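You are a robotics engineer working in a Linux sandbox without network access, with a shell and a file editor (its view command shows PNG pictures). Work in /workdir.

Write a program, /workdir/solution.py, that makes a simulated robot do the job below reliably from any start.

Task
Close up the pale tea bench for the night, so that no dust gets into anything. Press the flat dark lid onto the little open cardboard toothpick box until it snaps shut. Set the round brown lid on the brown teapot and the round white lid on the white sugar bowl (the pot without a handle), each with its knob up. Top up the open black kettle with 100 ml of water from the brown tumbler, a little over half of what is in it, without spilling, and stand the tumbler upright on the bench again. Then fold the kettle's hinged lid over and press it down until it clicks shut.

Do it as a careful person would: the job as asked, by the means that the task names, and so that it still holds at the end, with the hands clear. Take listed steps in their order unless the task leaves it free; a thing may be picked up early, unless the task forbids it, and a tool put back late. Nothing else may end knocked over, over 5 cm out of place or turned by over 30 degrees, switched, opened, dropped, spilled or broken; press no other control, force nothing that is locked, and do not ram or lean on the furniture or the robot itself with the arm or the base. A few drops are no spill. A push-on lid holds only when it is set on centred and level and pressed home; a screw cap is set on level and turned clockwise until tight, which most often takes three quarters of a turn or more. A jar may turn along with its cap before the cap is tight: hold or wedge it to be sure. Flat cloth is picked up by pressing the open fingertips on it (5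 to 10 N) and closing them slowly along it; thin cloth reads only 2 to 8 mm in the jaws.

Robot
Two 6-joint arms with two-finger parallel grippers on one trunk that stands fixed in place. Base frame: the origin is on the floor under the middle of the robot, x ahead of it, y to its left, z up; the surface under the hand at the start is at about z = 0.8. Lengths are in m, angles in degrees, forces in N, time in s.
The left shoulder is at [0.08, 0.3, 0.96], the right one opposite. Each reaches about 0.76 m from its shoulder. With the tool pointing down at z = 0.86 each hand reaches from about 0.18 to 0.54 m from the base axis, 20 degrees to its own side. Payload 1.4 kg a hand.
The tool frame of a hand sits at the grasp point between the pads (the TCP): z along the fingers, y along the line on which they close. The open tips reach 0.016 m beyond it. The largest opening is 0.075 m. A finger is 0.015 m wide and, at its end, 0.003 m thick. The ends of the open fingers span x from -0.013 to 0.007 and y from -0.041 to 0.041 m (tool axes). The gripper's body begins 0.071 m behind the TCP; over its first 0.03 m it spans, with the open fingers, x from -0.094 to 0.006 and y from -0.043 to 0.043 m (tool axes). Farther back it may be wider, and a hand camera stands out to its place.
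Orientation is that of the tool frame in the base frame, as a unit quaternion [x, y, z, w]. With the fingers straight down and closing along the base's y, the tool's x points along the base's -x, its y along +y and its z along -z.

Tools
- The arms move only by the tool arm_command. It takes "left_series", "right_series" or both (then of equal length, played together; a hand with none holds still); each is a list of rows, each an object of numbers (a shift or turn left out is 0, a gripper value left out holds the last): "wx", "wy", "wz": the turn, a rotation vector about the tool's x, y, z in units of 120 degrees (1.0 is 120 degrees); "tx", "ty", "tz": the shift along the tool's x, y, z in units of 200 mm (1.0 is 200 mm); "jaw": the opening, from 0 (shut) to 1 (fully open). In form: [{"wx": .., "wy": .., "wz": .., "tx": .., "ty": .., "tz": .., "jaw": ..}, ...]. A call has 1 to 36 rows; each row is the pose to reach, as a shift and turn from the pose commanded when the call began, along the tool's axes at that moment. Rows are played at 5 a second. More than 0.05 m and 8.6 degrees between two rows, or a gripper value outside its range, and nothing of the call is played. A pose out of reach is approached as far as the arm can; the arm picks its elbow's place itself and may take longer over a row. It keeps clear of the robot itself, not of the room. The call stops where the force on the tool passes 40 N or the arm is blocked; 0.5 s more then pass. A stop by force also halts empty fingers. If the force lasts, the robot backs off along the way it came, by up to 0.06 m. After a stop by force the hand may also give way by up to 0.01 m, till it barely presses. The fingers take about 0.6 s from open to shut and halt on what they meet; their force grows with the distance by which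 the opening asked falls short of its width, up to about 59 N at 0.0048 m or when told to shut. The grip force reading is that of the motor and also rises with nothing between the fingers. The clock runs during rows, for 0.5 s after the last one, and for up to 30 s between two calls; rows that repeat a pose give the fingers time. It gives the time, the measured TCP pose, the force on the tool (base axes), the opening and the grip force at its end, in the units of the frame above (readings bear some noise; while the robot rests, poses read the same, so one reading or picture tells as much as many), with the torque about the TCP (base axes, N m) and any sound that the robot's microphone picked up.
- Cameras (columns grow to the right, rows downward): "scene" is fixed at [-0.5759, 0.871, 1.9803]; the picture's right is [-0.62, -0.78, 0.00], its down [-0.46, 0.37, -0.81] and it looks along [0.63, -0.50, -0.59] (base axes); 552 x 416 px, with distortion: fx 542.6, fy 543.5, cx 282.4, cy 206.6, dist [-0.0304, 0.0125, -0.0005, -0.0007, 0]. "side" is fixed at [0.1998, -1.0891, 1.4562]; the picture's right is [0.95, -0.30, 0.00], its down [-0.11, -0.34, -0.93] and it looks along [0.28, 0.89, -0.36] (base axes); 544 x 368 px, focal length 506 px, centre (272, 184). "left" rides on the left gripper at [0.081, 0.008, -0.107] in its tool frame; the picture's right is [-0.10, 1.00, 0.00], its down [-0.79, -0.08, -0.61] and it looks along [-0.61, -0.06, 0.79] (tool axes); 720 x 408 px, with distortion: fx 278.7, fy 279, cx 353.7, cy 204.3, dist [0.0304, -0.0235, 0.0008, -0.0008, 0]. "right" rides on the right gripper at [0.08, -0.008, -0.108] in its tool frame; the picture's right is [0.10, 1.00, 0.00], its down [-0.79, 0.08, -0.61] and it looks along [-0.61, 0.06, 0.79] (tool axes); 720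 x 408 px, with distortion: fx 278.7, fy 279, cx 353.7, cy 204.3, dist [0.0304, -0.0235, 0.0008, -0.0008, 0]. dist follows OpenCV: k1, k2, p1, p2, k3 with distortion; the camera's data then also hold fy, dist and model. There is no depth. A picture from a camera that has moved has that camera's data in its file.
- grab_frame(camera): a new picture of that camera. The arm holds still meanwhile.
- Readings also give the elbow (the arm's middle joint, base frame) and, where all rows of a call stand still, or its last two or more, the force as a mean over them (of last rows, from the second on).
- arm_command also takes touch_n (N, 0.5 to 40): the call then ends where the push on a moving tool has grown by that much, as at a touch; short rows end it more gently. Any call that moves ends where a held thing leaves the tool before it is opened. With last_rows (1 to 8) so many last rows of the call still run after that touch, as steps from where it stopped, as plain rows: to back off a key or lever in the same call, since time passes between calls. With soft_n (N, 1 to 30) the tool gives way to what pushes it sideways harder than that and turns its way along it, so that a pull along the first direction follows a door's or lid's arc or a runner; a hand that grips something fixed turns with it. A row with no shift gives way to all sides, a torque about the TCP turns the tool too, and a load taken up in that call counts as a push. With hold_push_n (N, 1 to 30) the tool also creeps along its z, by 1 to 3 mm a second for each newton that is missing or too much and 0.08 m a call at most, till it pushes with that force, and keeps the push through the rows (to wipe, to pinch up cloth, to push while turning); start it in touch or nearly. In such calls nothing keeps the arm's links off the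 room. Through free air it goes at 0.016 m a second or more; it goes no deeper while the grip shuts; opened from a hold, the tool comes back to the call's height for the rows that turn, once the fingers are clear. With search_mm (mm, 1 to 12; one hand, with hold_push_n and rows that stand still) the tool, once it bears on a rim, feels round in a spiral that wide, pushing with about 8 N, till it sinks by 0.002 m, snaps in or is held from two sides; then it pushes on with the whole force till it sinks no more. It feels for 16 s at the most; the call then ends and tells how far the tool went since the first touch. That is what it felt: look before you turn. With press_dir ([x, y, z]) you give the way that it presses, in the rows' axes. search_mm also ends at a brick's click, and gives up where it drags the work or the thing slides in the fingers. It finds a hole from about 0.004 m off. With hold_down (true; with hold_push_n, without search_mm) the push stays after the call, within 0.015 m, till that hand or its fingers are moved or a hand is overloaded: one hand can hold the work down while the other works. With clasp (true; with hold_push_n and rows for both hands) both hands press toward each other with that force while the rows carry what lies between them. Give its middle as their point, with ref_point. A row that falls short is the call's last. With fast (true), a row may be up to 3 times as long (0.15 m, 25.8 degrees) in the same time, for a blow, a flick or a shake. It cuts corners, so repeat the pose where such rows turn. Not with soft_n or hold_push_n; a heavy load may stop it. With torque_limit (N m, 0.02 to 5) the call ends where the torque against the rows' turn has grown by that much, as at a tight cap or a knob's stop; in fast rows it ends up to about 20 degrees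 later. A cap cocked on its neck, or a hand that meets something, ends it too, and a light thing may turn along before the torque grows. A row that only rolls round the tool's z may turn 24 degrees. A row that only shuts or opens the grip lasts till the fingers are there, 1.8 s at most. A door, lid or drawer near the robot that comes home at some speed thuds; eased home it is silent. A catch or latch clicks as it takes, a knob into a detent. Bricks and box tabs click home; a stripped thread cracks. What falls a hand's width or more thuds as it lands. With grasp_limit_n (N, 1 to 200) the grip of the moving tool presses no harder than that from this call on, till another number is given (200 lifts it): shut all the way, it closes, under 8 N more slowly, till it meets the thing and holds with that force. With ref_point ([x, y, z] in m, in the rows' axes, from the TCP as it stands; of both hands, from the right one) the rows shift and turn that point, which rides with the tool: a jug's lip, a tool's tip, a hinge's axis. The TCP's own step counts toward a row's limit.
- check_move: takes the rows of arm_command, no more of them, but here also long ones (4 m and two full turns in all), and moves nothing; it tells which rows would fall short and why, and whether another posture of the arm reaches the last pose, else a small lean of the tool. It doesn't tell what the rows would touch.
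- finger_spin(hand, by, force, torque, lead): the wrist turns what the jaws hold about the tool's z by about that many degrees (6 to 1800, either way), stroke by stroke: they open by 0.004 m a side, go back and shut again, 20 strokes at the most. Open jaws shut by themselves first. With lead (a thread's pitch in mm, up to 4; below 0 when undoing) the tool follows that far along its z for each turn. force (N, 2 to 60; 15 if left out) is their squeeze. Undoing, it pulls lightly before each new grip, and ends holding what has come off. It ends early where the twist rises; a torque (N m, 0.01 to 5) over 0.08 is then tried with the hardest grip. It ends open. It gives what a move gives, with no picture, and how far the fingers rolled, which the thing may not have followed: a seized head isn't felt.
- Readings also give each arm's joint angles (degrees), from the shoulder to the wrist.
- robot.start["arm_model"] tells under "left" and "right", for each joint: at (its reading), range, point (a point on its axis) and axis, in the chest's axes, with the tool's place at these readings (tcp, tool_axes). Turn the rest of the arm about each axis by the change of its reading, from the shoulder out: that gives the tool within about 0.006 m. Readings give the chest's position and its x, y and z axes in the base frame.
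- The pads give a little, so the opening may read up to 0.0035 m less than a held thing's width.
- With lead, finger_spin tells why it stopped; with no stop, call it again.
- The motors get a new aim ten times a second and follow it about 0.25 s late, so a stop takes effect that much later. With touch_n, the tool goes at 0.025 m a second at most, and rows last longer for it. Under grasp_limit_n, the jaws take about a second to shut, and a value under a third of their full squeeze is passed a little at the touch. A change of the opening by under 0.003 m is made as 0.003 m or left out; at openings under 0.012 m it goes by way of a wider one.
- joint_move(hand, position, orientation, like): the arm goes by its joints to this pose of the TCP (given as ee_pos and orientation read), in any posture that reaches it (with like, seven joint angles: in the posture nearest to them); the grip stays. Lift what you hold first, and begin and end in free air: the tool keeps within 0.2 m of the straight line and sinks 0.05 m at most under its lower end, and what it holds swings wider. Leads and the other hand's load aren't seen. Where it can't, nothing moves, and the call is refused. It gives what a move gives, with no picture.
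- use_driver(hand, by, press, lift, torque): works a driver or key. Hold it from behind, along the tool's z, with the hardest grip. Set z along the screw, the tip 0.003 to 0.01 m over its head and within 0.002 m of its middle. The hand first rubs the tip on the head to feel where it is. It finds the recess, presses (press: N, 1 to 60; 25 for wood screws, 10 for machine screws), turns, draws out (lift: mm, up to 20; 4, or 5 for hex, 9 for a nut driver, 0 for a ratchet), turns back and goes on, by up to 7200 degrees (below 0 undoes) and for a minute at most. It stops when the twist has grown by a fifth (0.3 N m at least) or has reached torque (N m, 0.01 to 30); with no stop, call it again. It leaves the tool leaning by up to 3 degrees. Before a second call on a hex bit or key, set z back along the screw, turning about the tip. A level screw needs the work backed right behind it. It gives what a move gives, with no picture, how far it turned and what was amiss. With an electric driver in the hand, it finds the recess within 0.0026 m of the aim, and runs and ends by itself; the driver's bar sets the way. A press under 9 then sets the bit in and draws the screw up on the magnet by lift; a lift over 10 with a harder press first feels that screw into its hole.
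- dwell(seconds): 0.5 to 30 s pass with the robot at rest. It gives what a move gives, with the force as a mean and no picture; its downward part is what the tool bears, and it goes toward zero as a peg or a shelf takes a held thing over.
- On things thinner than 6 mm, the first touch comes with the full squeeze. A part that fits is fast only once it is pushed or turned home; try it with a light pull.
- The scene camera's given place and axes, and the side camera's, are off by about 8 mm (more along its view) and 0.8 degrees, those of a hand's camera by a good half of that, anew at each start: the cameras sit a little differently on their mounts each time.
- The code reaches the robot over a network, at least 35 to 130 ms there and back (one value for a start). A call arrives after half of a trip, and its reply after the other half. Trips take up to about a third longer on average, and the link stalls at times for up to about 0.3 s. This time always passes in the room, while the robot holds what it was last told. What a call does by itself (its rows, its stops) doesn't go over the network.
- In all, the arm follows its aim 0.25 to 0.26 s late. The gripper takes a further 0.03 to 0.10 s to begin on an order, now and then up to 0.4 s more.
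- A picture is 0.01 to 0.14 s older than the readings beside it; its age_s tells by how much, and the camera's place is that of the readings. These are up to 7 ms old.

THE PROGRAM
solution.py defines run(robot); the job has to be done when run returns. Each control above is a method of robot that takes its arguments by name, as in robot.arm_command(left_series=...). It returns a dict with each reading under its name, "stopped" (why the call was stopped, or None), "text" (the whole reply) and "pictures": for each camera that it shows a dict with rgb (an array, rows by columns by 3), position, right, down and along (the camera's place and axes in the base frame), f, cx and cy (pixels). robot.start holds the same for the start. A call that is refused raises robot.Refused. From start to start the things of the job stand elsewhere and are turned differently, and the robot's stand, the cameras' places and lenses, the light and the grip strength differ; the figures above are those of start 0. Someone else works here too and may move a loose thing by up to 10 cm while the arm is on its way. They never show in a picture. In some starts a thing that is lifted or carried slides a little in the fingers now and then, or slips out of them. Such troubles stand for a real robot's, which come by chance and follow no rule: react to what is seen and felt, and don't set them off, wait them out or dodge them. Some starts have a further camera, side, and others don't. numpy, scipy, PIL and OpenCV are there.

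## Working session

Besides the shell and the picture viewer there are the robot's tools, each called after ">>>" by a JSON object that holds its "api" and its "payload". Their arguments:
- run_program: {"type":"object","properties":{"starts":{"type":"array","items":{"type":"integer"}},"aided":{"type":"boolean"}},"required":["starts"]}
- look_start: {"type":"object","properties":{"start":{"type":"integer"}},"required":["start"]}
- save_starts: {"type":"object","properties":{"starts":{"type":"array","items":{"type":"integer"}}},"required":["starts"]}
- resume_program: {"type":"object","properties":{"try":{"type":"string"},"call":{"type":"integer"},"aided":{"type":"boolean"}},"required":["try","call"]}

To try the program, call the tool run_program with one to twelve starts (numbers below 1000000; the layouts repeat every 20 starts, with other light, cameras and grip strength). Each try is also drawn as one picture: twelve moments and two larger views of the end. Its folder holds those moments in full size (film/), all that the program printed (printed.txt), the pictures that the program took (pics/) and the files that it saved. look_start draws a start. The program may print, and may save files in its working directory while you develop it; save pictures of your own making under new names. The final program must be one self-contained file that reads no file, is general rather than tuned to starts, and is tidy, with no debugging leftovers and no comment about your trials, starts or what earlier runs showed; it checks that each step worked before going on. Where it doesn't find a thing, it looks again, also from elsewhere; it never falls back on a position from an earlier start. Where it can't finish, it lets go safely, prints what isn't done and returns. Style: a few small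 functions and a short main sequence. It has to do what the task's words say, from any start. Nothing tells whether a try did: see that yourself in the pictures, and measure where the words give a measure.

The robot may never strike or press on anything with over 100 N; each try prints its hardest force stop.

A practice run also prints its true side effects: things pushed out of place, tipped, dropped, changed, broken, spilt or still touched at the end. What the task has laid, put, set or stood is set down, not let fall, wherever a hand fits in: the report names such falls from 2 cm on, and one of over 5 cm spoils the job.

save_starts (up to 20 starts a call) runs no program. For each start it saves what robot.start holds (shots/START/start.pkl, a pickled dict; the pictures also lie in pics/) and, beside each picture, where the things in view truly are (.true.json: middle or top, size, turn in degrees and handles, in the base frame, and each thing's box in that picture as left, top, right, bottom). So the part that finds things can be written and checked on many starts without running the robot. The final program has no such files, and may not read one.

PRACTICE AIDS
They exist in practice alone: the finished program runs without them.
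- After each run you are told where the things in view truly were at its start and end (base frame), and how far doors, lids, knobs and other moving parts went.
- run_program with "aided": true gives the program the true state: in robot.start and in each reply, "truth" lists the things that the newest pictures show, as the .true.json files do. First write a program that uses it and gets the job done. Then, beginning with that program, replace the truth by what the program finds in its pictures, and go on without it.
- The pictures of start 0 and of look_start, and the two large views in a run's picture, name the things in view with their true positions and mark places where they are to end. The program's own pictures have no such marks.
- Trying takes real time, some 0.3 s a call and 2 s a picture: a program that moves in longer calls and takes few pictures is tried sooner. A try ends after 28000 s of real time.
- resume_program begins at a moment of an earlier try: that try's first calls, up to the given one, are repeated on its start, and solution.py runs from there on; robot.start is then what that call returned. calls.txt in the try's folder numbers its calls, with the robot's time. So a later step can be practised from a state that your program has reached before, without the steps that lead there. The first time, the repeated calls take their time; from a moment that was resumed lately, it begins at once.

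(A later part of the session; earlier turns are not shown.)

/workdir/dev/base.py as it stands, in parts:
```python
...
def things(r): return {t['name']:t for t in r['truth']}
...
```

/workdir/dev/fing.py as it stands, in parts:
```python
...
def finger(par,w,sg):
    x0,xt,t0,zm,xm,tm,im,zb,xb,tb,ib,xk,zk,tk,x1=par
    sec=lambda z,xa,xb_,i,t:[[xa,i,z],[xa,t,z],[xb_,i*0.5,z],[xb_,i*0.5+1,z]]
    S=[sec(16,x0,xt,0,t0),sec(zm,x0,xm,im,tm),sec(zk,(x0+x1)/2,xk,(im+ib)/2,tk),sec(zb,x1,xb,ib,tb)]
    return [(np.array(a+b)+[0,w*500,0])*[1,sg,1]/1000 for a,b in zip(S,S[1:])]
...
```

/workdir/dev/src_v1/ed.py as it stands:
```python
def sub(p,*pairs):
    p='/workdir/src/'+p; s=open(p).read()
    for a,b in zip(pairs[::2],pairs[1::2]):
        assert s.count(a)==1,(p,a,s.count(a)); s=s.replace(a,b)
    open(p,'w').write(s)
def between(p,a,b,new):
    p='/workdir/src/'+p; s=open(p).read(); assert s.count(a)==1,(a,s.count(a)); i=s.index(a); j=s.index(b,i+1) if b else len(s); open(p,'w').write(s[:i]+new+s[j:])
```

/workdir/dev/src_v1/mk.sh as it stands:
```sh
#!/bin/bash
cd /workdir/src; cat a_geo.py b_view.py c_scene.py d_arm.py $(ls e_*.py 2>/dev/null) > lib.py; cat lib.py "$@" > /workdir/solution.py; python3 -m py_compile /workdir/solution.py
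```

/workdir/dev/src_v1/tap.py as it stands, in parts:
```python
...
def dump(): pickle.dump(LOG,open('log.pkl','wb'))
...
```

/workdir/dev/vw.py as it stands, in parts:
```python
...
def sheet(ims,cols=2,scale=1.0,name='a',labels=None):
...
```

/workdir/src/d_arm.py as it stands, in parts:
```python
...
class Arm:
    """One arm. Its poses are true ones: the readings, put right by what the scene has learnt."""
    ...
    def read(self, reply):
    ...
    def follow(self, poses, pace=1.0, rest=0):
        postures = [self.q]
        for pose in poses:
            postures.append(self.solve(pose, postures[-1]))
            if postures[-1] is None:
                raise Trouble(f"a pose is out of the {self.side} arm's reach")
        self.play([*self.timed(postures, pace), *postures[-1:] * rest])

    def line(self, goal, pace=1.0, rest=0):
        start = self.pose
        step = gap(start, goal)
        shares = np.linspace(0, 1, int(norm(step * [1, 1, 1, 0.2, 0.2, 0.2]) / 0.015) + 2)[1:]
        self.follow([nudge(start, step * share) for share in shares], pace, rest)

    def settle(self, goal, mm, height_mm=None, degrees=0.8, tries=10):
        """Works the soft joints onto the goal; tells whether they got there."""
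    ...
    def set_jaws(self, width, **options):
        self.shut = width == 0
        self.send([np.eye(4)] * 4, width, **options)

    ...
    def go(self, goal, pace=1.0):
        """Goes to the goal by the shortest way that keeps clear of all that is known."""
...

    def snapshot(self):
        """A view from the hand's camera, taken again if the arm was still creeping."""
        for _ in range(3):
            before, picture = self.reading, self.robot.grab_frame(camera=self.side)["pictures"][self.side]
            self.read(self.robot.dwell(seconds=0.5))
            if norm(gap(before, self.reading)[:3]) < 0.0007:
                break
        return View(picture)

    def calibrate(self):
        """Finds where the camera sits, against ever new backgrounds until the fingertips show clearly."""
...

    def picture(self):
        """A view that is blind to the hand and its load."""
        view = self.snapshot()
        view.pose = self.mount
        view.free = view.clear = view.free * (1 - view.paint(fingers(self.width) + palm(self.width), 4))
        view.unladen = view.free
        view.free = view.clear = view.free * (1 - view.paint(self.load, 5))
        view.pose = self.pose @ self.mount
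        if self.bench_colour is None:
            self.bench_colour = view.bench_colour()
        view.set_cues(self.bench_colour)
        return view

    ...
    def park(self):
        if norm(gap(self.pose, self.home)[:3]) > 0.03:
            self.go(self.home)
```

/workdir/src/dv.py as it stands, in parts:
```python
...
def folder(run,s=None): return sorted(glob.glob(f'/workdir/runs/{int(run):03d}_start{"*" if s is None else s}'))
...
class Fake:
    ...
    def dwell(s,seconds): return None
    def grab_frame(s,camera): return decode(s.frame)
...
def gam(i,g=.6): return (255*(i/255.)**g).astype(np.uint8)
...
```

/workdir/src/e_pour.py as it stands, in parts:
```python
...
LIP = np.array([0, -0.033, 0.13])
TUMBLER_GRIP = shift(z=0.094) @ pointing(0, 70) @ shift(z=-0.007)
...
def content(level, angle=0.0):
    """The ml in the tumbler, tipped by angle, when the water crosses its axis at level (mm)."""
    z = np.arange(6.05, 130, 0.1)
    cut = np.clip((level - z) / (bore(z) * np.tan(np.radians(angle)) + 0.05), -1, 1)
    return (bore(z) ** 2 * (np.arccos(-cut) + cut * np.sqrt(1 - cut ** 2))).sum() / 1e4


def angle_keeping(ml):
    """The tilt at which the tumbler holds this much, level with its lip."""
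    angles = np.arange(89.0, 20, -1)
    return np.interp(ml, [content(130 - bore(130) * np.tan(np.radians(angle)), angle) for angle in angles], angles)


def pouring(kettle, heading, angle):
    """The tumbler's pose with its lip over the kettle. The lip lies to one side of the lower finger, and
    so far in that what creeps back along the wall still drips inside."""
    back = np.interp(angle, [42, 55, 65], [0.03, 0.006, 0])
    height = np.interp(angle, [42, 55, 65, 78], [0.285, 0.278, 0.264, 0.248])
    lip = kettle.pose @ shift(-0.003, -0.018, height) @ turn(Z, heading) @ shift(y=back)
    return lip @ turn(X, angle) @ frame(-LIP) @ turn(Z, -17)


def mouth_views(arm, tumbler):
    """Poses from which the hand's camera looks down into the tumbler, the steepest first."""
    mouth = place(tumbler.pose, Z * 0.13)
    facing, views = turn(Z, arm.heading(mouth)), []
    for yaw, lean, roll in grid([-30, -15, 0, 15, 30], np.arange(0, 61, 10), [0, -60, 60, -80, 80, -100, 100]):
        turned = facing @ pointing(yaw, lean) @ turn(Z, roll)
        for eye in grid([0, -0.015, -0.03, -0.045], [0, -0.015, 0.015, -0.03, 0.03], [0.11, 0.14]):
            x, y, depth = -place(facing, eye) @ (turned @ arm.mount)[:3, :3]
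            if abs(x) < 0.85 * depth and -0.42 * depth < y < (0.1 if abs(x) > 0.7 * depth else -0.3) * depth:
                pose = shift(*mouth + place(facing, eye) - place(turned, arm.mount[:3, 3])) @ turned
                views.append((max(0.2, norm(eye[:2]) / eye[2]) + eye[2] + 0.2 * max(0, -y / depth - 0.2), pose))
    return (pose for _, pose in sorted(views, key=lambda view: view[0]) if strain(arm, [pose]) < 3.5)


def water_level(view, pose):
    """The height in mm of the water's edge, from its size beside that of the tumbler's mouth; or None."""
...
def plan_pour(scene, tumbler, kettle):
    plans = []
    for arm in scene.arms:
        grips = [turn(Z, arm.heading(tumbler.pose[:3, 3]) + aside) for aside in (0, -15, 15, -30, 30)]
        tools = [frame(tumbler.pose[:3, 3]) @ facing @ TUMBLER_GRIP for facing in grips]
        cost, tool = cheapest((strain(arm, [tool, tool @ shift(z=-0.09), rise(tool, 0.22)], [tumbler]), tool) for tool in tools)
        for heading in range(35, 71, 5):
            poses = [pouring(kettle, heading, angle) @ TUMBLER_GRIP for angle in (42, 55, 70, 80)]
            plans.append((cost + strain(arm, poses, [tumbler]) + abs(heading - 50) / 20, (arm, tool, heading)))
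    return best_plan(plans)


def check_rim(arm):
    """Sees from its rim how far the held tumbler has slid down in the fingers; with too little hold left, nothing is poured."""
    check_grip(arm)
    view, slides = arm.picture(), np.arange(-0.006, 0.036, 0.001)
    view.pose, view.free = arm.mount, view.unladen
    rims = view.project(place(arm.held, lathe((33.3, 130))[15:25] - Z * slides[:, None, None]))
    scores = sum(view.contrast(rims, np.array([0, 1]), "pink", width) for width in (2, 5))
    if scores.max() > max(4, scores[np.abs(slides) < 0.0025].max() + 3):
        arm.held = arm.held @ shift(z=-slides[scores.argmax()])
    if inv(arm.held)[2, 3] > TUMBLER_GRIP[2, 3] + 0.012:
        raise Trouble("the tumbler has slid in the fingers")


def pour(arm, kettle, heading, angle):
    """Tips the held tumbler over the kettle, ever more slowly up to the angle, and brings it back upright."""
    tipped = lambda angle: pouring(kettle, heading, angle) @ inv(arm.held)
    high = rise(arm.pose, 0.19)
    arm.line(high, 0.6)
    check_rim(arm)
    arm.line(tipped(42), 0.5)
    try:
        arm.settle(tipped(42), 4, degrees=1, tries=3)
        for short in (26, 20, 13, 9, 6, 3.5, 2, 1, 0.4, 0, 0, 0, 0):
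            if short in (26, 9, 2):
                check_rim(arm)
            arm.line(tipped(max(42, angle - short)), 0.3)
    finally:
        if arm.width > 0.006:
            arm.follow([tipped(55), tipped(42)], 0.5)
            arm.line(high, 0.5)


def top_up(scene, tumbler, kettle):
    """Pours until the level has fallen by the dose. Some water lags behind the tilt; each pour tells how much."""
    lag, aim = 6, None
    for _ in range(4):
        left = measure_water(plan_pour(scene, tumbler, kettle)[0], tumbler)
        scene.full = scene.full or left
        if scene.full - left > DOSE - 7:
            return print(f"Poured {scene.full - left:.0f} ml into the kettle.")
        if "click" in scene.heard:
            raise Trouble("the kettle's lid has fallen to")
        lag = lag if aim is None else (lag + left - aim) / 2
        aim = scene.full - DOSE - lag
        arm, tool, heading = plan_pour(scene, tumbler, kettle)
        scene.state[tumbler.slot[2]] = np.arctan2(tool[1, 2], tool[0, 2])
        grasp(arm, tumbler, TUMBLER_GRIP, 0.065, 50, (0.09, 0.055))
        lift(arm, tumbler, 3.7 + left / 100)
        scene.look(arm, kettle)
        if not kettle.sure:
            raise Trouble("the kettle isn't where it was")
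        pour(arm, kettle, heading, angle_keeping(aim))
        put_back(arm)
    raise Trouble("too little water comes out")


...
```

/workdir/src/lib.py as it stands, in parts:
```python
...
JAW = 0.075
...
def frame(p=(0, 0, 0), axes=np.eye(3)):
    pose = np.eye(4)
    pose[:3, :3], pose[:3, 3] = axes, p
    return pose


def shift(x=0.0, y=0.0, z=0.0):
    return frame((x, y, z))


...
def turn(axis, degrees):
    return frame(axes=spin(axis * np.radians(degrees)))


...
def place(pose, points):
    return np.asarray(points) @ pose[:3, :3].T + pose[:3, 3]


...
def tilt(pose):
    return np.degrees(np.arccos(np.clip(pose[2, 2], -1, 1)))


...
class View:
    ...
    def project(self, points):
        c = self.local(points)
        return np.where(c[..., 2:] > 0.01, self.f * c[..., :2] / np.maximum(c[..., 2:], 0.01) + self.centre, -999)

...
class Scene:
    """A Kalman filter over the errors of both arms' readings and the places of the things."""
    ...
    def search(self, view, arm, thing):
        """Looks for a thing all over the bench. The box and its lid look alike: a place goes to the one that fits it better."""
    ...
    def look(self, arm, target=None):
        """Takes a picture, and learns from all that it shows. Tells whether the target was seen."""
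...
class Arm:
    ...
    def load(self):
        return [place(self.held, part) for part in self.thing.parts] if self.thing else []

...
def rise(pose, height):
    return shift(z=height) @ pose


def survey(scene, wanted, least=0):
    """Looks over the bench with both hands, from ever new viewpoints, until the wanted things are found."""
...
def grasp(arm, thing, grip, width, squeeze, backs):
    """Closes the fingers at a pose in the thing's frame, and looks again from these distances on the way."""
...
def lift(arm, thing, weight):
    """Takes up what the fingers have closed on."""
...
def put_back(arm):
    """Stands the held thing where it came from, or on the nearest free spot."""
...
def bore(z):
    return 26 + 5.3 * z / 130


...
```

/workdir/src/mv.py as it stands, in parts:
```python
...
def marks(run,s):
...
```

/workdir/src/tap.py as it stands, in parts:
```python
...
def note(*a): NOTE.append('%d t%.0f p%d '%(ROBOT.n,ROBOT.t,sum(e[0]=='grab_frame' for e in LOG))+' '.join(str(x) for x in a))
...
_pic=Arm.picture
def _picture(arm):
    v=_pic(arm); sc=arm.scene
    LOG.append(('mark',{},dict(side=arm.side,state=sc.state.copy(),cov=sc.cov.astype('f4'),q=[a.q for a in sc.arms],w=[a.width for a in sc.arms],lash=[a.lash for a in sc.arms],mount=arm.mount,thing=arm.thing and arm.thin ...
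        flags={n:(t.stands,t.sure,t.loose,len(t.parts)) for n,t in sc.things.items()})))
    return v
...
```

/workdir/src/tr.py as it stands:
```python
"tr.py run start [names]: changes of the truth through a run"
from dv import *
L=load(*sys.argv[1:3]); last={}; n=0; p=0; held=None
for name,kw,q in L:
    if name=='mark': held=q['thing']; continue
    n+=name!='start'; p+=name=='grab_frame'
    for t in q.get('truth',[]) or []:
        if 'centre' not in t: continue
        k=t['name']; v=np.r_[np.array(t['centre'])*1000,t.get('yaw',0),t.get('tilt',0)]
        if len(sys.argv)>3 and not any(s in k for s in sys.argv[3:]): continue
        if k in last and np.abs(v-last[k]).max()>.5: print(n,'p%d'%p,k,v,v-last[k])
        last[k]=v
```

View /workdir/view/a.png

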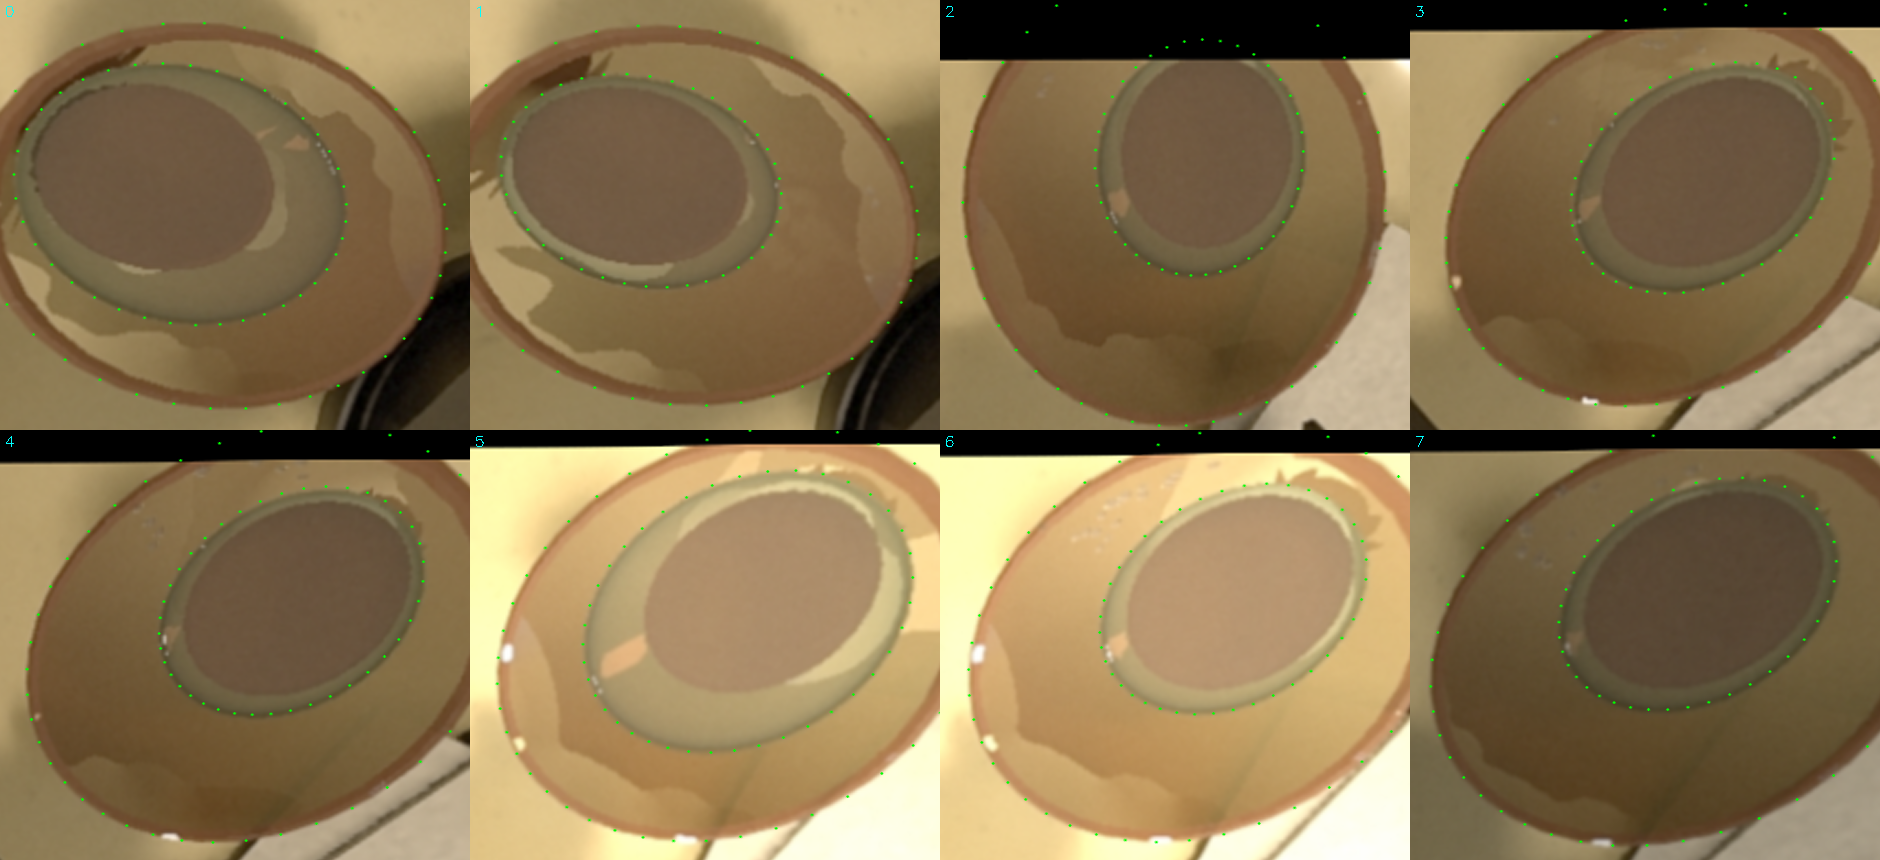

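```bash
cd /workdir/src; export OMP_NUM_THREADS=1; cat > /tmp/p.py <<'E'
from ed import *
between('e_pour.py','def pouring(','def mouth_views','''def pouring(kettle, heading, angle, inset=0.0):
    """The tumbler's pose with its lip over the kettle, and to one side of the lower finger."""
    lip = kettle.pose @ shift(-0.003, -0.018, np.interp(angle, [48, 78], [0.286, 0.248])) @ turn(Z, heading)
    return lip @ shift(y=np.interp(angle, [42, 48], [0.03, 0]) - inset) @ turn(X, angle) @ frame(-LIP) @ turn(Z, -17)


''')
between('e_pour.py','def pour(','def top_up','''def pour(arm, kettle, heading, angle):
    """Tips the held tumbler over the kettle up to the angle, and brings it back upright. A thin flow creeps back along
    the wall before it drips: so the pour begins briskly, and the lip goes farther in as the flow dies down."""
    tipped = lambda angle, inset=0.0: pouring(kettle, heading, angle, inset) @ inv(arm.held)
    high = rise(arm.pose, 0.19)
    arm.line(high, 0.6)
    check_rim(arm)
    arm.line(tipped(42), 0.5)
    try:
        arm.settle(tipped(42), 4, degrees=1, tries=3)
        arm.line(tipped(48), 0.3)
        for short in (6, 3.5, 2, 1, 0.4, 0, 0, 0):
            if short > 1:
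                check_rim(arm)
            arm.line(tipped(angle - short, 0.019 - 0.002 * short), 1 if short > 5 else 0.3)
    finally:
        if arm.width > 0.006:
            arm.follow([tipped(55, 0.012), tipped(48), tipped(42)], 0.5)
            arm.line(high, 0.5)


''')
sub('e_pour.py','[pouring(kettle, heading, angle) @ TUMBLER_GRIP for angle in (42, 55, 70, 80)]','[pouring(kettle, heading, angle, inset) @ TUMBLER_GRIP for angle, inset in ((42, 0), (55, 0), (70, 0.01), (80, 0.019))]',
 'view, slides = arm.picture(), np','view, slides = arm.picture(steady=False), np')
sub('d_arm.py','''    def snapshot(self):
        """A view from the hand's camera, taken again if the arm was still creeping."""''','''    def snapshot(self, steady=True):
        """A view from the hand's camera. A steady one is taken again if the arm was still creeping."""''',
'''            self.read(self.robot.dwell(seconds=0.5))
''','''            if steady:
                self.read(self.robot.dwell(seconds=0.5))
''','def picture(self):','def picture(self, steady=True):','view = self.snapshot()','view = self.snapshot(steady)')
sub('tap.py','def _picture(arm):\n    v=_pic(arm)','def _picture(arm,**k):\n    v=_pic(arm,**k)')
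E
PYTHONPATH=. python3 /tmp/p.py; cat > x11.py <<'E'

def views(arm,cup,n):
    arm.set_jaws(JAW); out=[]
    for pose in islice(mouth_views(arm,cup),0,3*n,3):
        try: arm.go(pose)
        except Trouble: continue
        l=water_level(arm.picture(),cup.pose); out.append(content(l) if l else np.nan); note('view','%.1f'%out[-1])
    print(np.array(out)); return np.nanmedian(out)
def _run(robot):
    scene=Scene()
    for arm in [Arm(robot,scene,s) for s in('left','right')]: arm.calibrate()
    survey(scene,scene.things.values(),least=3); cup,kettle=scene.things['tumbler'],scene.things['kettle']; full=None
    for dose in (100,115,None):
        arm,tool,heading=plan_pour(scene,cup,kettle); left=views(arm,cup,7); full=full or left
        if not dose: break
        scene.state[cup.slot[2]]=np.arctan2(tool[1,2],tool[0,2])
        grasp(arm,cup,TUMBLER_GRIP,0.065,50,(0.09,0.055)); lift(arm,cup,3.7+left/100); scene.look(arm,kettle)
        print('aim %.1f'%(full-dose-6)); pour(arm,kettle,heading,angle_keeping(full-dose-6)); put_back(arm)
    arm.park(); robot.grab_frame(camera='scene')
E
./mk.sh tap.py x11.py
```

```text
(no output)
```

>>> {"api": "run_program", "payload": {"starts": [11,12,16,17], "aided": true}}

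```text
start 11: the program ran to its end; ended at 379 s after 217 calls; force stops 0; side effects: none; picture: runs/035_start11/film.png
truly, at the start (base frame, m): empty toothpick box middle [0.394, 0.008, 0.81], turned 34.0 degrees; teapot lid middle [0.472, -0.279, 0.816], turned -177.0 degrees; brown teapot middle [0.602, -0.318, 0.847], turned -84.0 degrees; sugar bowl lid middle [0.417, -0.103, 0.818], turned 153.0 degrees; sugar bowl middle [0.542, -0.137, 0.832], turned -1.0 degrees; smoked tumbler middle [0.53, 0.23, 0.865], turned 90.0 degrees; kettle middle [0.59, 0.037, 0.914], turned -90.0 degrees; tea bench top [0.53, -0.2, 0.8], turned 90.0 degrees; kettle lid middle [0.591, 0.015, 1.072], turned to 82.0 degrees (shut 0.0, open 82.0); white guest towel middle [0.424, 0.29, 0.812], its own corners [[0.478, 0.228, 0.803], [0.481, 0.233, 0.809], [0.503, 0.247, 0.807], [0.479, 0.226, 0.819]], 29% lying open; toothpick box lid middle [0.38, 0.13, 0.804], turned 90.0 degrees; towel warmer switch middle [0.538, 0.49, 0.834], turned to -7.0 degrees (shut -7.0, open 7.0); blue teacup middle [0.45, -0.6, 0.836], turned -140.0 degrees; kettle switch middle [0.493, 0.013, 0.838], turned to 0.0 degrees (shut 0.0, open 14.0); kettle base middle [0.59, 0.068, 0.811], turned -90.0 degrees; towel chest top drawer middle [0.515, 0.56, 0.646], slid to 0.0 (shut 0.0, open 0.37)
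truly, at the end (base frame, m): empty toothpick box middle [0.394, 0.008, 0.81], turned 34.0 degrees; teapot lid middle [0.472, -0.279, 0.816], turned -177.0 degrees; brown teapot middle [0.602, -0.318, 0.847], turned -84.0 degrees; sugar bowl lid middle [0.417, -0.103, 0.818], turned 153.0 degrees; sugar bowl middle [0.542, -0.137, 0.832], turned -1.0 degrees; smoked tumbler middle [0.538, 0.228, 0.865], turned 94.0 degrees; kettle middle [0.591, 0.036, 0.914], turned -90.0 degrees; tea bench top [0.53, -0.2, 0.8], turned 90.0 degrees; kettle lid middle [0.592, 0.014, 1.072], turned to 81.8 degrees (shut 0.0, open 82.0); white guest towel middle [0.424, 0.29, 0.812], its own corners [[0.478, 0.228, 0.803], [0.481, 0.233, 0.809], [0.503, 0.247, 0.807], [0.479, 0.226, 0.819]], 29% lying open; toothpick box lid middle [0.38, 0.13, 0.804], turned 90.0 degrees; towel warmer switch middle [0.538, 0.49, 0.834], turned to -7.0 degrees (shut -7.0, open 7.0); blue teacup middle [0.45, -0.6, 0.836], turned -140.0 degrees; kettle switch middle [0.495, 0.012, 0.838], turned to 0.0 degrees (shut 0.0, open 14.0); towel warmer door middle [0.537, 0.639, 0.999], turned to 0.0 degrees (shut 0.0, open 110.0)
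truly, parts that move: kettle lid turns from 0 (shut) to 82 (open) degrees: 82 at the start, 81.8 to 82 on the way, 81.8 at the end; towel warmer switch turns from -7 (shut) to 7 (open) degrees: -7 at the start, -7 to -7 on the way, -7 at the end; kettle switch turns from 0 (shut) to 14 (open) degrees: 0 at the start, 0 to 0 on the way, 0 at the end; towel chest top drawer slides from 0 (shut) to 370 (open) mm: 0 at the start, 0 to 0 on the way, 0 at the end; dial turns from 0 (shut) to 355 (open) degrees: 0 at the start, 0 to 0 on the way, 0 at the end; towel warmer door turns from 0 (shut) to 110 (open) degrees: 0 at the start, 0 to 0 on the way, 0 at the end
[180.7 177.4 175.5 177.2 175.7 176.1 176.6]
aim 70.6
[76.5 80.  81.  77.5 80.3 81.  85.7]
aim 55.6
[62.9 63.9 65.  55.9 58.3 61.1 69.9]

start 12: the program ran to its end; ended at 321 s after 209 calls; force stops 0; side effects: none; picture: runs/035_start12/film.png
truly, at the start (base frame, m): empty toothpick box middle [0.287, 0.19, 0.81], turned -155.0 degrees; teapot lid middle [0.32, -0.063, 0.816], turned 103.0 degrees; brown teapot middle [0.465, -0.219, 0.847], turned -7.0 degrees; sugar bowl lid middle [0.345, 0.086, 0.818], turned -155.0 degrees; sugar bowl middle [0.48, 0.03, 0.832], turned 90.0 degrees; smoked tumbler middle [0.48, 0.38, 0.865], turned 90.0 degrees; kettle middle [0.54, 0.187, 0.914], turned -90.0 degrees; tea bench top [0.48, -0.05, 0.8], turned 90.0 degrees; kettle lid middle [0.541, 0.165, 1.072], turned to 82.0 degrees (shut 0.0, open 82.0); toothpick box lid middle [0.33, 0.28, 0.804], turned 90.0 degrees; blue teacup middle [0.4, -0.45, 0.836], turned -140.0 degrees; white guest towel middle [0.374, 0.44, 0.812], its own corners [[0.428, 0.378, 0.803], [0.431,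 0.383, 0.809], [0.453, 0.397, 0.807], [0.429, 0.376, 0.819]], 29% lying open; kettle switch middle [0.443, 0.163, 0.838], turned to 0.0 degrees (shut 0.0, open 14.0); tea tray middle [0.44, -0.54, 0.825], turned 90.0 degrees; kettle base middle [0.54, 0.218, 0.811], turned -90.0 degrees; teaspoon middle [0.51, -0.55, 0.816], turned 95.0 degrees
truly, at the end (base frame, m): empty toothpick box middle [0.287, 0.19, 0.81], turned -155.0 degrees; teapot lid middle [0.32, -0.063, 0.816], turned 103.0 degrees; brown teapot middle [0.465, -0.219, 0.847], turned -7.0 degrees; sugar bowl lid middle [0.345, 0.086, 0.818], turned -155.0 degrees; sugar bowl middle [0.48, 0.03, 0.832], turned 90.0 degrees; smoked tumbler middle [0.487, 0.383, 0.865], turned 92.0 degrees; kettle middle [0.54, 0.187, 0.914], turned -90.0 degrees; tea bench top [0.48, -0.05, 0.8], turned 90.0 degrees; kettle lid middle [0.541, 0.165, 1.072], turned to 81.9 degrees (shut 0.0, open 82.0); toothpick box lid middle [0.33, 0.28, 0.804], turned 90.0 degrees; white guest towel middle [0.374, 0.44, 0.812], its own corners [[0.428, 0.378, 0.803], [0.431, 0.383, 0.809], [0.453, 0.397, 0.807], [0.429, 0.376, 0.819]], 29% lying open; blue teacup middle [0.4, -0.45, 0.836], turned -140.0 degrees; kettle switch middle [0.443, 0.163, 0.838], turned to 0.0 degrees (shut 0.0, open 14.0); kettle base middle [0.54, 0.218, 0.811], turned -90.0 degrees; tea tray middle [0.44, -0.54, 0.825], turned 90.0 degrees; teaspoon middle [0.51, -0.55, 0.816], turned 95.0 degrees
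truly, parts that move: kettle lid turns from 0 (shut) to 82 (open) degrees: 82 at the start, 81.9 to 82 on the way, 81.9 at the end; kettle switch turns from 0 (shut) to 14 (open) degrees: 0 at the start, 0 to 0 on the way, 0 at the end; towel warmer switch turns from -7 (shut) to 7 (open) degrees: -7 at the start, -7 to -7 on the way, -7 at the end
[180.7 182.1 182.  181.4 180.8 181.6 183.3]
aim 75.6
[78.  79.  78.3 71.6 77.9 78.  78.2]
aim 60.6
[72.9 73.6 73.3 73.2 74.1 72.3 69.9]

start 16: the program ran to its end; ended at 325 s after 216 calls; force stops 0; side effects: none; picture: runs/035_start16/film.png
truly, at the start (base frame, m): empty toothpick box middle [0.441, 0.213, 0.81], turned -89.0 degrees; teapot lid middle [0.34, -0.209, 0.816], turned -66.0 degrees; brown teapot middle [0.544, -0.264, 0.847], turned -22.0 degrees; sugar bowl lid middle [0.412, -0.033, 0.818], turned -118.0 degrees; sugar bowl middle [0.56, -0.1, 0.832], turned 180.0 degrees; smoked tumbler middle [0.53, 0.33, 0.865], turned 90.0 degrees; kettle middle [0.59, 0.137, 0.914], turned -90.0 degrees; tea bench top [0.53, -0.1, 0.8], turned 90.0 degrees; kettle lid middle [0.591, 0.115, 1.072], turned to 82.0 degrees (shut 0.0, open 82.0); toothpick box lid middle [0.38, 0.23, 0.804], turned 90.0 degrees; white guest towel middle [0.424, 0.39, 0.812], its own corners [[0.478, 0.328, 0.803], [0.481, 0.333, 0.809], [0.503, 0.347, 0.807], [0.479, 0.326, 0.819]], 29% lying open; blue teacup middle [0.45, -0.5, 0.836], turned -140.0 degrees; kettle switch middle [0.493, 0.113, 0.838], turned to 0.0 degrees (shut 0.0, open 14.0); kettle base middle [0.59, 0.168, 0.811], turned -90.0 degrees; tea tray middle [0.49, -0.59, 0.825], turned 90.0 degrees; towel warmer switch middle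 [0.538, 0.59, 0.834], turned to -7.0 degrees (shut -7.0, open 7.0)
truly, at the end (base frame, m): empty toothpick box middle [0.441, 0.213, 0.81], turned -89.0 degrees; teapot lid middle [0.34, -0.209, 0.816], turned -66.0 degrees; brown teapot middle [0.544, -0.264, 0.847], turned -22.0 degrees; sugar bowl lid middle [0.412, -0.033, 0.818], turned -118.0 degrees; sugar bowl middle [0.56, -0.1, 0.832], turned 180.0 degrees; smoked tumbler middle [0.535, 0.329, 0.865], turned 89.0 degrees; kettle middle [0.59, 0.137, 0.914], turned -90.0 degrees; tea bench top [0.53, -0.1, 0.8], turned 90.0 degrees; kettle lid middle [0.591, 0.115, 1.072], turned to 81.9 degrees (shut 0.0, open 82.0); toothpick box lid middle [0.38, 0.23, 0.804], turned 90.0 degrees; white guest towel middle [0.424, 0.39, 0.812], its own corners [[0.478, 0.328, 0.803], [0.481, 0.333, 0.809], [0.503, 0.347, 0.807], [0.479, 0.326, 0.819]], 29% lying open; blue teacup middle [0.45, -0.5, 0.836], turned -140.0 degrees; kettle switch middle [0.493, 0.113, 0.838], turned to 0.0 degrees (shut 0.0, open 14.0); kettle base middle [0.59, 0.168, 0.811], turned -90.0 degrees; tea tray middle [0.49, -0.59, 0.825], turned 90.0 degrees
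truly, parts that move: kettle lid turns from 0 (shut) to 82 (open) degrees: 82 at the start, 81.9 to 82 on the way, 81.9 at the end; kettle switch turns from 0 (shut) to 14 (open) degrees: 0 at the start, 0 to 0 on the way, 0 at the end; towel warmer switch turns from -7 (shut) to 7 (open) degrees: -7 at the start, -7 to -7 on the way, -7 at the end
[180.4 182.5 183.4 183.5 178.9 179.7 179.7]
aim 74.4
[87.3 89.6 89.1 88.7 88.1 81.7 84.5]
aim 59.4
[71.5 74.4 71.4 74.  70.5 66.9 68.3]

start 17: the program crashed; ended at 134 s after 63 calls; force stops 0; side effects: none; picture: runs/035_start17/film.png
truly, at the start (base frame, m): empty toothpick box middle [0.44, 0.13, 0.81], turned 91.0 degrees; teapot lid middle [0.455, -0.242, 0.816], turned 64.0 degrees; brown teapot middle [0.635, -0.225, 0.847], turned -157.0 degrees; sugar bowl lid middle [0.446, -0.023, 0.818], turned -161.0 degrees; sugar bowl middle [0.63, -0.02, 0.832], turned 90.0 degrees; smoked tumbler middle [0.63, 0.33, 0.865], turned 90.0 degrees; kettle middle [0.69, 0.137, 0.914], turned -90.0 degrees; tea bench top [0.63, -0.1, 0.8], turned 90.0 degrees; kettle lid middle [0.691, 0.115, 1.072], turned to 82.0 degrees (shut 0.0, open 82.0); toothpick box lid middle [0.48, 0.23, 0.804], turned 90.0 degrees; white guest towel middle [0.524, 0.39, 0.812], its own corners [[0.578, 0.328, 0.803], [0.581, 0.333, 0.809], [0.603, 0.347, 0.807], [0.579, 0.326, 0.819]], 29% lying open; blue teacup middle [0.55, -0.5, 0.836], turned -140.0 degrees; kettle switch middle [0.593, 0.113, 0.838], turned to 0.0 degrees (shut 0.0, open 14.0); kettle base middle [0.69, 0.168, 0.811], turned -90.0 degrees; tea tray middle [0.59, -0.59, 0.825], turned 90.0 degrees; towel warmer switch middle [0.638, 0.59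, 0.834], turned to -7.0 degrees (shut -7.0, open 7.0)
truly, at the end (base frame, m): empty toothpick box middle [0.44, 0.13, 0.81], turned 91.0 degrees; teapot lid middle [0.455, -0.242, 0.816], turned 64.0 degrees; brown teapot middle [0.635, -0.225, 0.847], turned -157.0 degrees; sugar bowl lid middle [0.446, -0.023, 0.818], turned -161.0 degrees; sugar bowl middle [0.63, -0.02, 0.832], turned 90.0 degrees; smoked tumbler middle [0.629, 0.327, 0.865], turned 85.0 degrees; kettle middle [0.69, 0.137, 0.914], turned -90.0 degrees; tea bench top [0.63, -0.1, 0.8], turned 90.0 degrees; kettle lid middle [0.691, 0.115, 1.072], turned to 82.0 degrees (shut 0.0, open 82.0); white guest towel middle [0.524, 0.39, 0.812], its own corners [[0.578, 0.328, 0.803], [0.581, 0.333, 0.809], [0.603, 0.347, 0.807], [0.579, 0.326, 0.819]], 29% lying open; kettle base middle [0.69, 0.168, 0.811], turned -90.0 degrees; toothpick box lid middle [0.48, 0.23, 0.804], turned 90.0 degrees; kettle switch middle [0.593, 0.113, 0.838], turned to 0.0 degrees (shut 0.0, open 14.0); kettle base cord middle [0.886, 0.294, 0.827]; towel warmer switch middle [0.638, 0.59, 0.834], turned to -7.0 degrees (shut -7.0, open 7.0); kettle base plug middle [0.978, 0.32, 0.97], turned -90.0 degrees
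truly, parts that move: kettle lid turns from 0 (shut) to 82 (open) degrees: 82 at the start, 82 to 82 on the way, 82 at the end; kettle switch turns from 0 (shut) to 14 (open) degrees: 0 at the start, 0 to 0 on the way, 0 at the end; towel warmer switch turns from -7 (shut) to 7 (open) degrees: -7 at the start, -7 to -7 on the way, -7 at the end
[178.6 178.7 180.5 178.6 182.2]
Traceback (most recent call last):
  File "solution.py", line 1357, in run
    try: _run(ROBOT)
         ~~~~^^^^^^^
  File "solution.py", line 1375, in _run
    grasp(arm,cup,TUMBLER_GRIP,0.065,50,(0.09,0.055)); lift(arm,cup,3.7+left/100); scene.look(arm,kettle)
                                                       ~~~~^^^^^^^^^^^^^^^^^^^^^^
  File "solution.py", line 839, in lift
    arm.line(rise(pose, 0.03), 0.5)
    ~~~~~~~~^^^^^^^^^^^^^^^^^^^^^^^
  File "solution.py", line 647, in line
    self.follow([nudge(start, step * share) for share in shares], pace, rest)
    ~~~~~~~~~~~^^^^^^^^^^^^^^^^^^^^^^^^^^^^^^^^^^^^^^^^^^^^^^^^^^^^^^^^^^^^^^
  File "solution.py", line 641, in follow
    self.play([*self.timed(postures, pace), *postures[-1:] * rest])
    ~~~~~~~~~^^^^^^^^^^^^^^^^^^^^^^^^^^^^^^^^^^^^^^^^^^^^^^^^^^^^^^
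  File "solution.py", line 614, in play
    self.send(moves)
    ~~~~~~~~~^^^^^^^
  File "solution.py", line 604, in send
    raise Trouble(f"the {self.side} arm was stopped: {reply['stopped']}")
<run_path>.Trouble: the left arm was stopped: stopped in row 3 (left hand): the held thing left the tool; the commanded pose is now the measured one
```

```bash
cd /workdir/src; export OMP_NUM_THREADS=1; python3 tr.py 35 11 kettle | head; grep -n "close_on\|pour\|lower" ../runs/035_start11/notes.txt; cat > t48.py <<'E'
"cache the mouth views of run 35 (and 32:13)"
from mv import *
import re
out=[]
for s in (11,12,16,17):
    grp={};g=0
    for l in open(folder(35,s)[0]+'/notes.txt'):
        if ' view ' in l: grp[int(re.search(r' p(\d+)',l)[1])]=g
        if ' pour ' in l: g+=1
    for n,sc,a,T in marks(35,s):
        if n in grp: out.append(((s,grp[n]),a.picture(),sc.things['tumbler'].pose))
        elif a.bench_colour is None: a.picture()
for n,sc,a,T in marks(32,13):
    if n in (40,54,64): out.append(((13,1),a.picture(),sc.things['tumbler'].pose))
    elif a.bench_colour is None: a.picture()
for o in out: del o[1].unladen,o[1].clear; o[1].cues={k:v for k,v in o[1].cues.items() if k in('red','water','dark','white')}
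pickle.dump(out,open('/tmp/W.pkl','wb'))
E
python3 t48.py; cat > t49.py <<'E'
"radial profiles about the fitted water edge"
from dv import *
import lib
FITS=[]; _F=lib.Fit
class F2(_F):
    def __init__(s,*a,**k): super().__init__(*a,**k); FITS.append((s,a[1]))
lib.Fit=F2
W=pickle.load(open('/tmp/W.pkl','rb')); ims=[]
for i in map(int,sys.argv[1:]):
    key,v,pose=W[i]; FITS.clear(); l=water_level(v,pose); e=FITS[-1][0]
    a=np.linspace(0,2*np.pi,300); r=np.linspace(bore(l)-8,bore(l)+4,100)
    P=np.stack([r[:,None]*np.cos(a),r[:,None]*np.sin(a),l+0*r[:,None]*a],-1)/1000
    px=v.project(place(e.pose,P)); im=gam(np.clip(v.read(v.rgb,px),0,255),.7)
    rows=[im]
    for c in('water','dark'):
        x=v.read(v.cues[c],px); lo,hi=np.percentile(x,[2,98]); rows.append(np.repeat(np.clip((x-lo)/(hi-lo)*255,0,255).astype(np.uint8)[...,None],3,2))
    for x in rows: x[66,::6]=(0,255,0)
    im=np.vstack(rows).copy(); cv2.putText(im,'%s %.1f'%(key,content(l)),(40,20),0,.5,(255,255,0),1); ims.append(cv2.resize(im,None,fx=1.5,fy=1.5))
sheet(ims,4)
E
python3 t49.py 0 1 17 20 30 31 49 54 
```

```text
121 p26 kettle [590.  36. 914. -90.   0.] [ 0. -1.  0.  0.  0.]
121 p26 kettle switch [494.  12. 838.   0.   0.] [ 1. -1.  0.  0.  0.]
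200 p43 kettle [591.  36. 914. -90.   0.] [1. 0. 0. 0. 0.]
200 p43 kettle lid [ 592.   14. 1072.    0.    0.] [ 1. -1.  0.  0.  0.]
203 p44 kettle switch [495.  12. 838.   0.   0.] [1. 0. 0. 0. 0.]
11:69 t120 p17 close_on left tumbler w65.7 lean71 [-0.   1.3  1.9 -0.1 -0.6  0.3]
16:92 t160 p22 pour 50 74.2
18:107 t176 p23 lower -0.4 [ 4.2 -1.  -0.3 -0.1 -0.9  0. ] [-0.7 -0.4  4.8]
29:148 t255 p33 close_on left tumbler w65.3 lean70 [ 0.1 -0.4  0.3  0.1  0.1 -0.6]
34:171 t296 p38 pour 50 76.3
36:186 t311 p40 lower -0.6 [ 4.2 -0.7 -0.5 -0.3 -1.1  0.1] [1.3 0.9 2. ]
```

View /workdir/view/a.png

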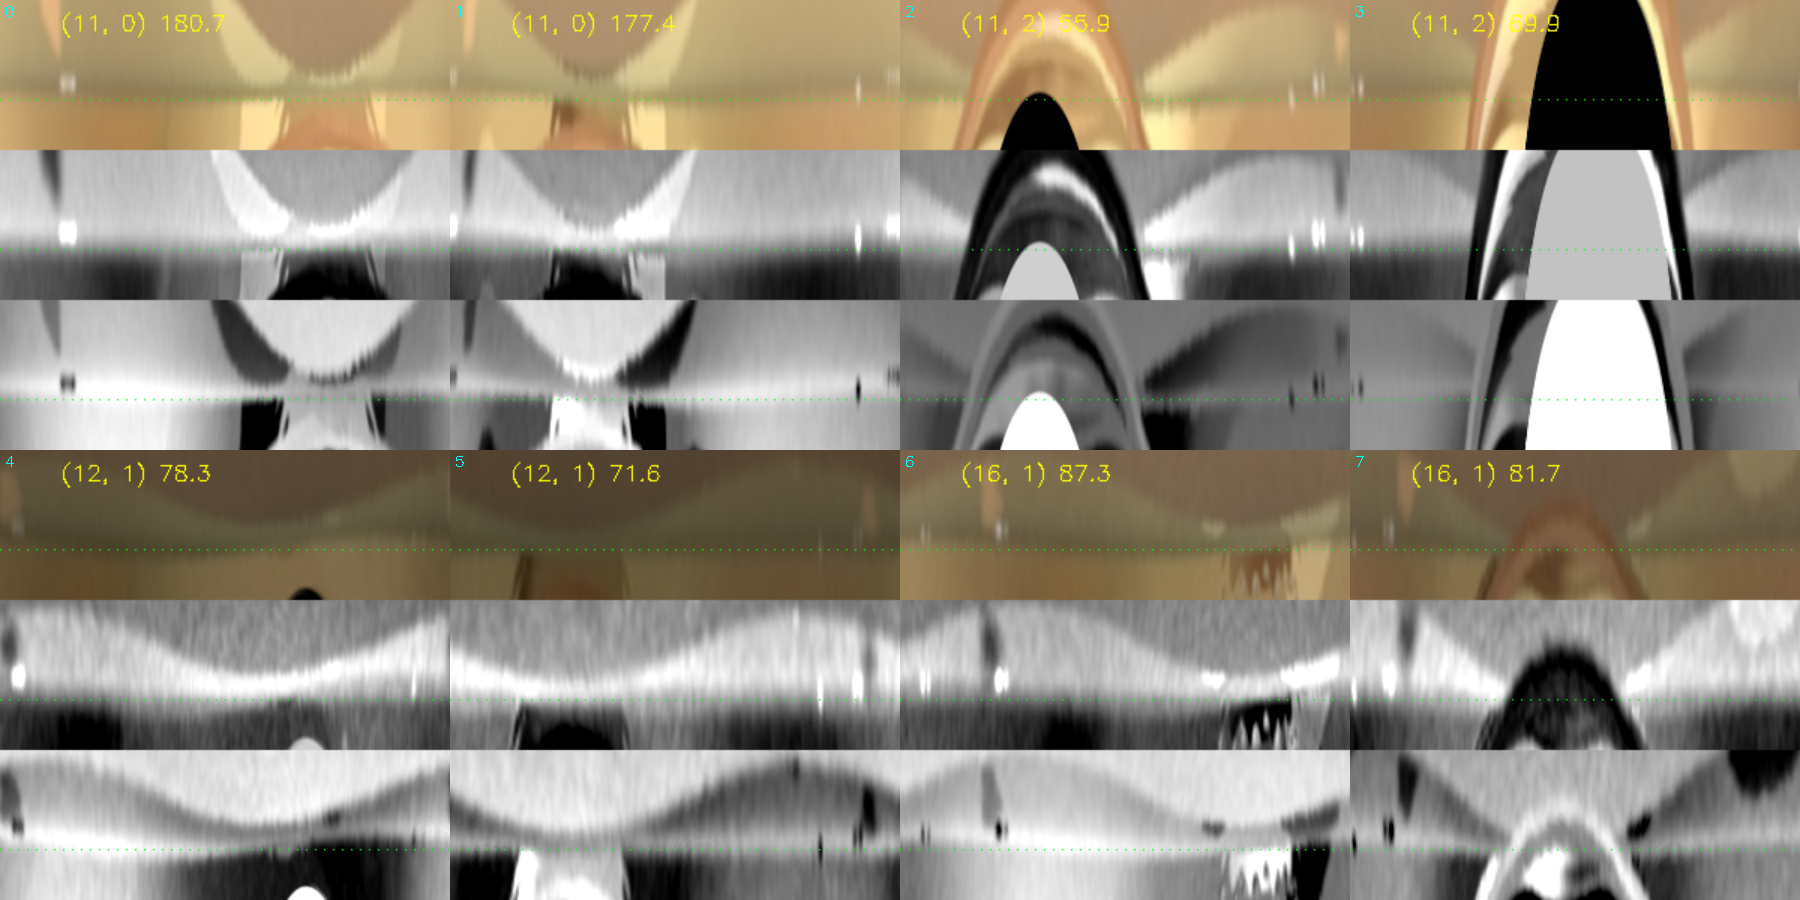

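```bash
cd /workdir/src; export OMP_NUM_THREADS=1; cat > t50.py <<'E'
"estimated tilt through the pours"
from dv import *
def walk(run,s):
    L=load(run,s); r=Fake(L[0][2]); sc=Scene(); arms={x:Arm(r,sc,x) for x in('left','right')}; T={}; a=arms['left']
    for name,kw,q in L[1:]:
        if name=='mark':
            sc.state=q['state'].copy(); sc.cov=q['cov'].astype(float); b=arms[q['side']]; b.thing=q['thing'] and sc.things[q['thing']]; b.held=q['held']
        elif 'left_ee_pos' in q:
            for t in q.get('truth',[]) or []: T[t['name']]=t
            for b in arms.values(): b.read(q)
            yield a,q,T
for spec in sys.argv[1:]:
    run,s=spec.split(':'); on=False
    for a,q,T in walk(run,s):
        t=tilt(a.pose@a.held) if a.thing and a.thing.name=='tumbler' else 0
        if t>60:
            if not on: print('\n',spec,end=' '); t0=q['time_s']
            on=True; print('%.1f:%.1f(%d)'%(q['time_s']-t0,t,T['smoked tumbler'].get('tilt',0)),end=' ')
        else: on=False
E
python3 t50.py 35:11 35:12 35:16 32:8 32:11 32:12 32:13 32:15 32:16; echo; grep -h "pour \|measure_w" ../runs/035_start1[126]/notes.txt; python3 -c "
from lib import *
for m in (55,60,65,70,75,80,85,90): print(m,round(angle_keeping(m),2),end='; ')"
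```

```text
 35:11 0.0:68.7(69) 1.0:71.4(72) 2.1:72.4(73) 2.9:73.4(74) 3.7:73.9(74) 4.4:74.2(74) 5.2:74.3(75) 6.0:74.3(75) 
 35:11 0.0:70.6(71) 1.1:73.1(74) 2.1:74.4(75) 2.9:75.1(76) 3.6:76.2(77) 4.4:76.3(77) 5.2:76.4(77) 6.0:76.1(77) 
 35:12 0.0:67.3(69) 1.2:70.6(72) 2.0:72.1(73) 2.8:72.7(74) 3.5:73.5(75) 4.3:73.7(75) 5.0:73.6(75) 5.8:73.5(75) 
 35:12 0.0:69.6(69) 1.2:72.0(72) 2.2:73.7(74) 3.0:74.7(75) 3.7:75.0(75) 4.5:75.6(76) 5.2:75.8(76) 6.0:75.6(75) 
 35:16 0.0:68.0(67) 1.1:70.7(70) 2.0:71.9(72) 2.8:73.1(73) 3.6:73.1(73) 4.3:73.7(73) 5.1:73.9(74) 5.9:74.0(74) 
 35:16 0.0:70.0(70) 1.0:72.3(72) 2.1:73.9(74) 2.9:75.0(75) 3.6:75.4(75) 4.4:75.8(76) 5.1:75.7(76) 5.9:75.8(76) 
 32:8 0.0:61.4(61) 1.1:61.4(61) 2.4:65.2(65) 3.6:68.8(69) 4.6:71.2(71) 5.7:71.2(71) 6.5:72.3(72) 7.2:73.9(74) 8.0:73.9(74) 8.7:74.3(74) 9.5:74.6(74) 10.3:74.3(74) 11.0:74.2(74) 
 32:11 0.0:61.2(61) 1.1:61.2(61) 2.3:64.8(65) 3.5:67.7(68) 4.6:70.4(71) 5.8:70.3(71) 6.8:72.1(72) 7.5:72.8(73) 8.3:73.3(74) 9.1:73.9(74) 9.9:73.8(74) 10.6:73.9(74) 11.4:73.5(74) 
 32:12 0.0:60.3(61) 1.1:60.3(61) 2.5:65.3(66) 3.5:67.8(68) 4.5:70.5(71) 5.6:70.9(72) 6.4:71.8(72) 7.1:73.0(74) 7.9:73.5(74) 8.7:73.6(74) 9.4:73.6(74) 10.2:73.8(74) 10.9:73.9(75) 
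 32:13 0.0:60.8(60) 1.1:60.8(60) 2.5:65.1(64) 3.7:67.9(67) 4.6:70.3(69) 5.8:70.3(69) 6.7:72.2(71) 7.5:72.9(72) 8.3:73.5(72) 9.0:73.9(73) 9.8:73.9(73) 10.5:73.7(73) 11.3:74.0(73) 
 32:13 0.0:60.7(60) 1.1:60.7(60) 2.5:65.1(64) 3.6:67.5(67) 4.8:70.6(69) 5.9:70.6(69) 6.7:71.6(70) 7.5:72.5(71) 8.2:73.8(72) 9.0:73.7(72) 9.7:73.8(72) 10.5:73.8(72) 11.3:73.9(72) 
 32:13 0.0:62.3(62) 1.1:62.3(62) 2.3:66.0(66) 3.4:68.8(68) 4.6:71.7(71) 5.7:71.8(71) 6.5:73.0(73) 7.2:74.0(74) 8.0:74.7(74) 8.8:74.7(74) 9.5:75.3(75) 10.3:75.0(75) 11.1:74.7(74) 
 32:15 0.0:60.8(60) 1.2:60.8(60) 2.6:65.1(64) 3.7:67.8(67) 4.7:70.7(70) 5.8:70.7(70) 6.6:71.7(71) 7.4:73.2(72) 8.2:73.4(73) 9.0:73.7(73) 9.8:73.9(73) 10.6:73.6(73) 11.3:73.8(73) 
 32:16 0.0:60.5(61) 1.1:60.5(61) 2.6:64.3(65) 3.8:67.6(68) 4.8:70.0(70) 5.9:70.2(71) 6.7:71.6(72) 7.5:72.6(73) 8.2:73.1(73) 9.0:73.4(74) 9.8:73.6(74) 10.5:73.3(74) 11.3:73.5(74) 
92 t160 p22 pour 50 74.2
171 t296 p38 pour 50 76.3
90 t139 p23 pour 50 73.5
165 t268 p40 pour 50 75.6
90 t142 p23 pour 50 73.7
165 t255 p39 pour 50 75.8
55 76.39; 60 75.68; 65 74.97; 70 74.29; 75 73.61; 80 72.94; 85 72.28; 90 71.63; 
```

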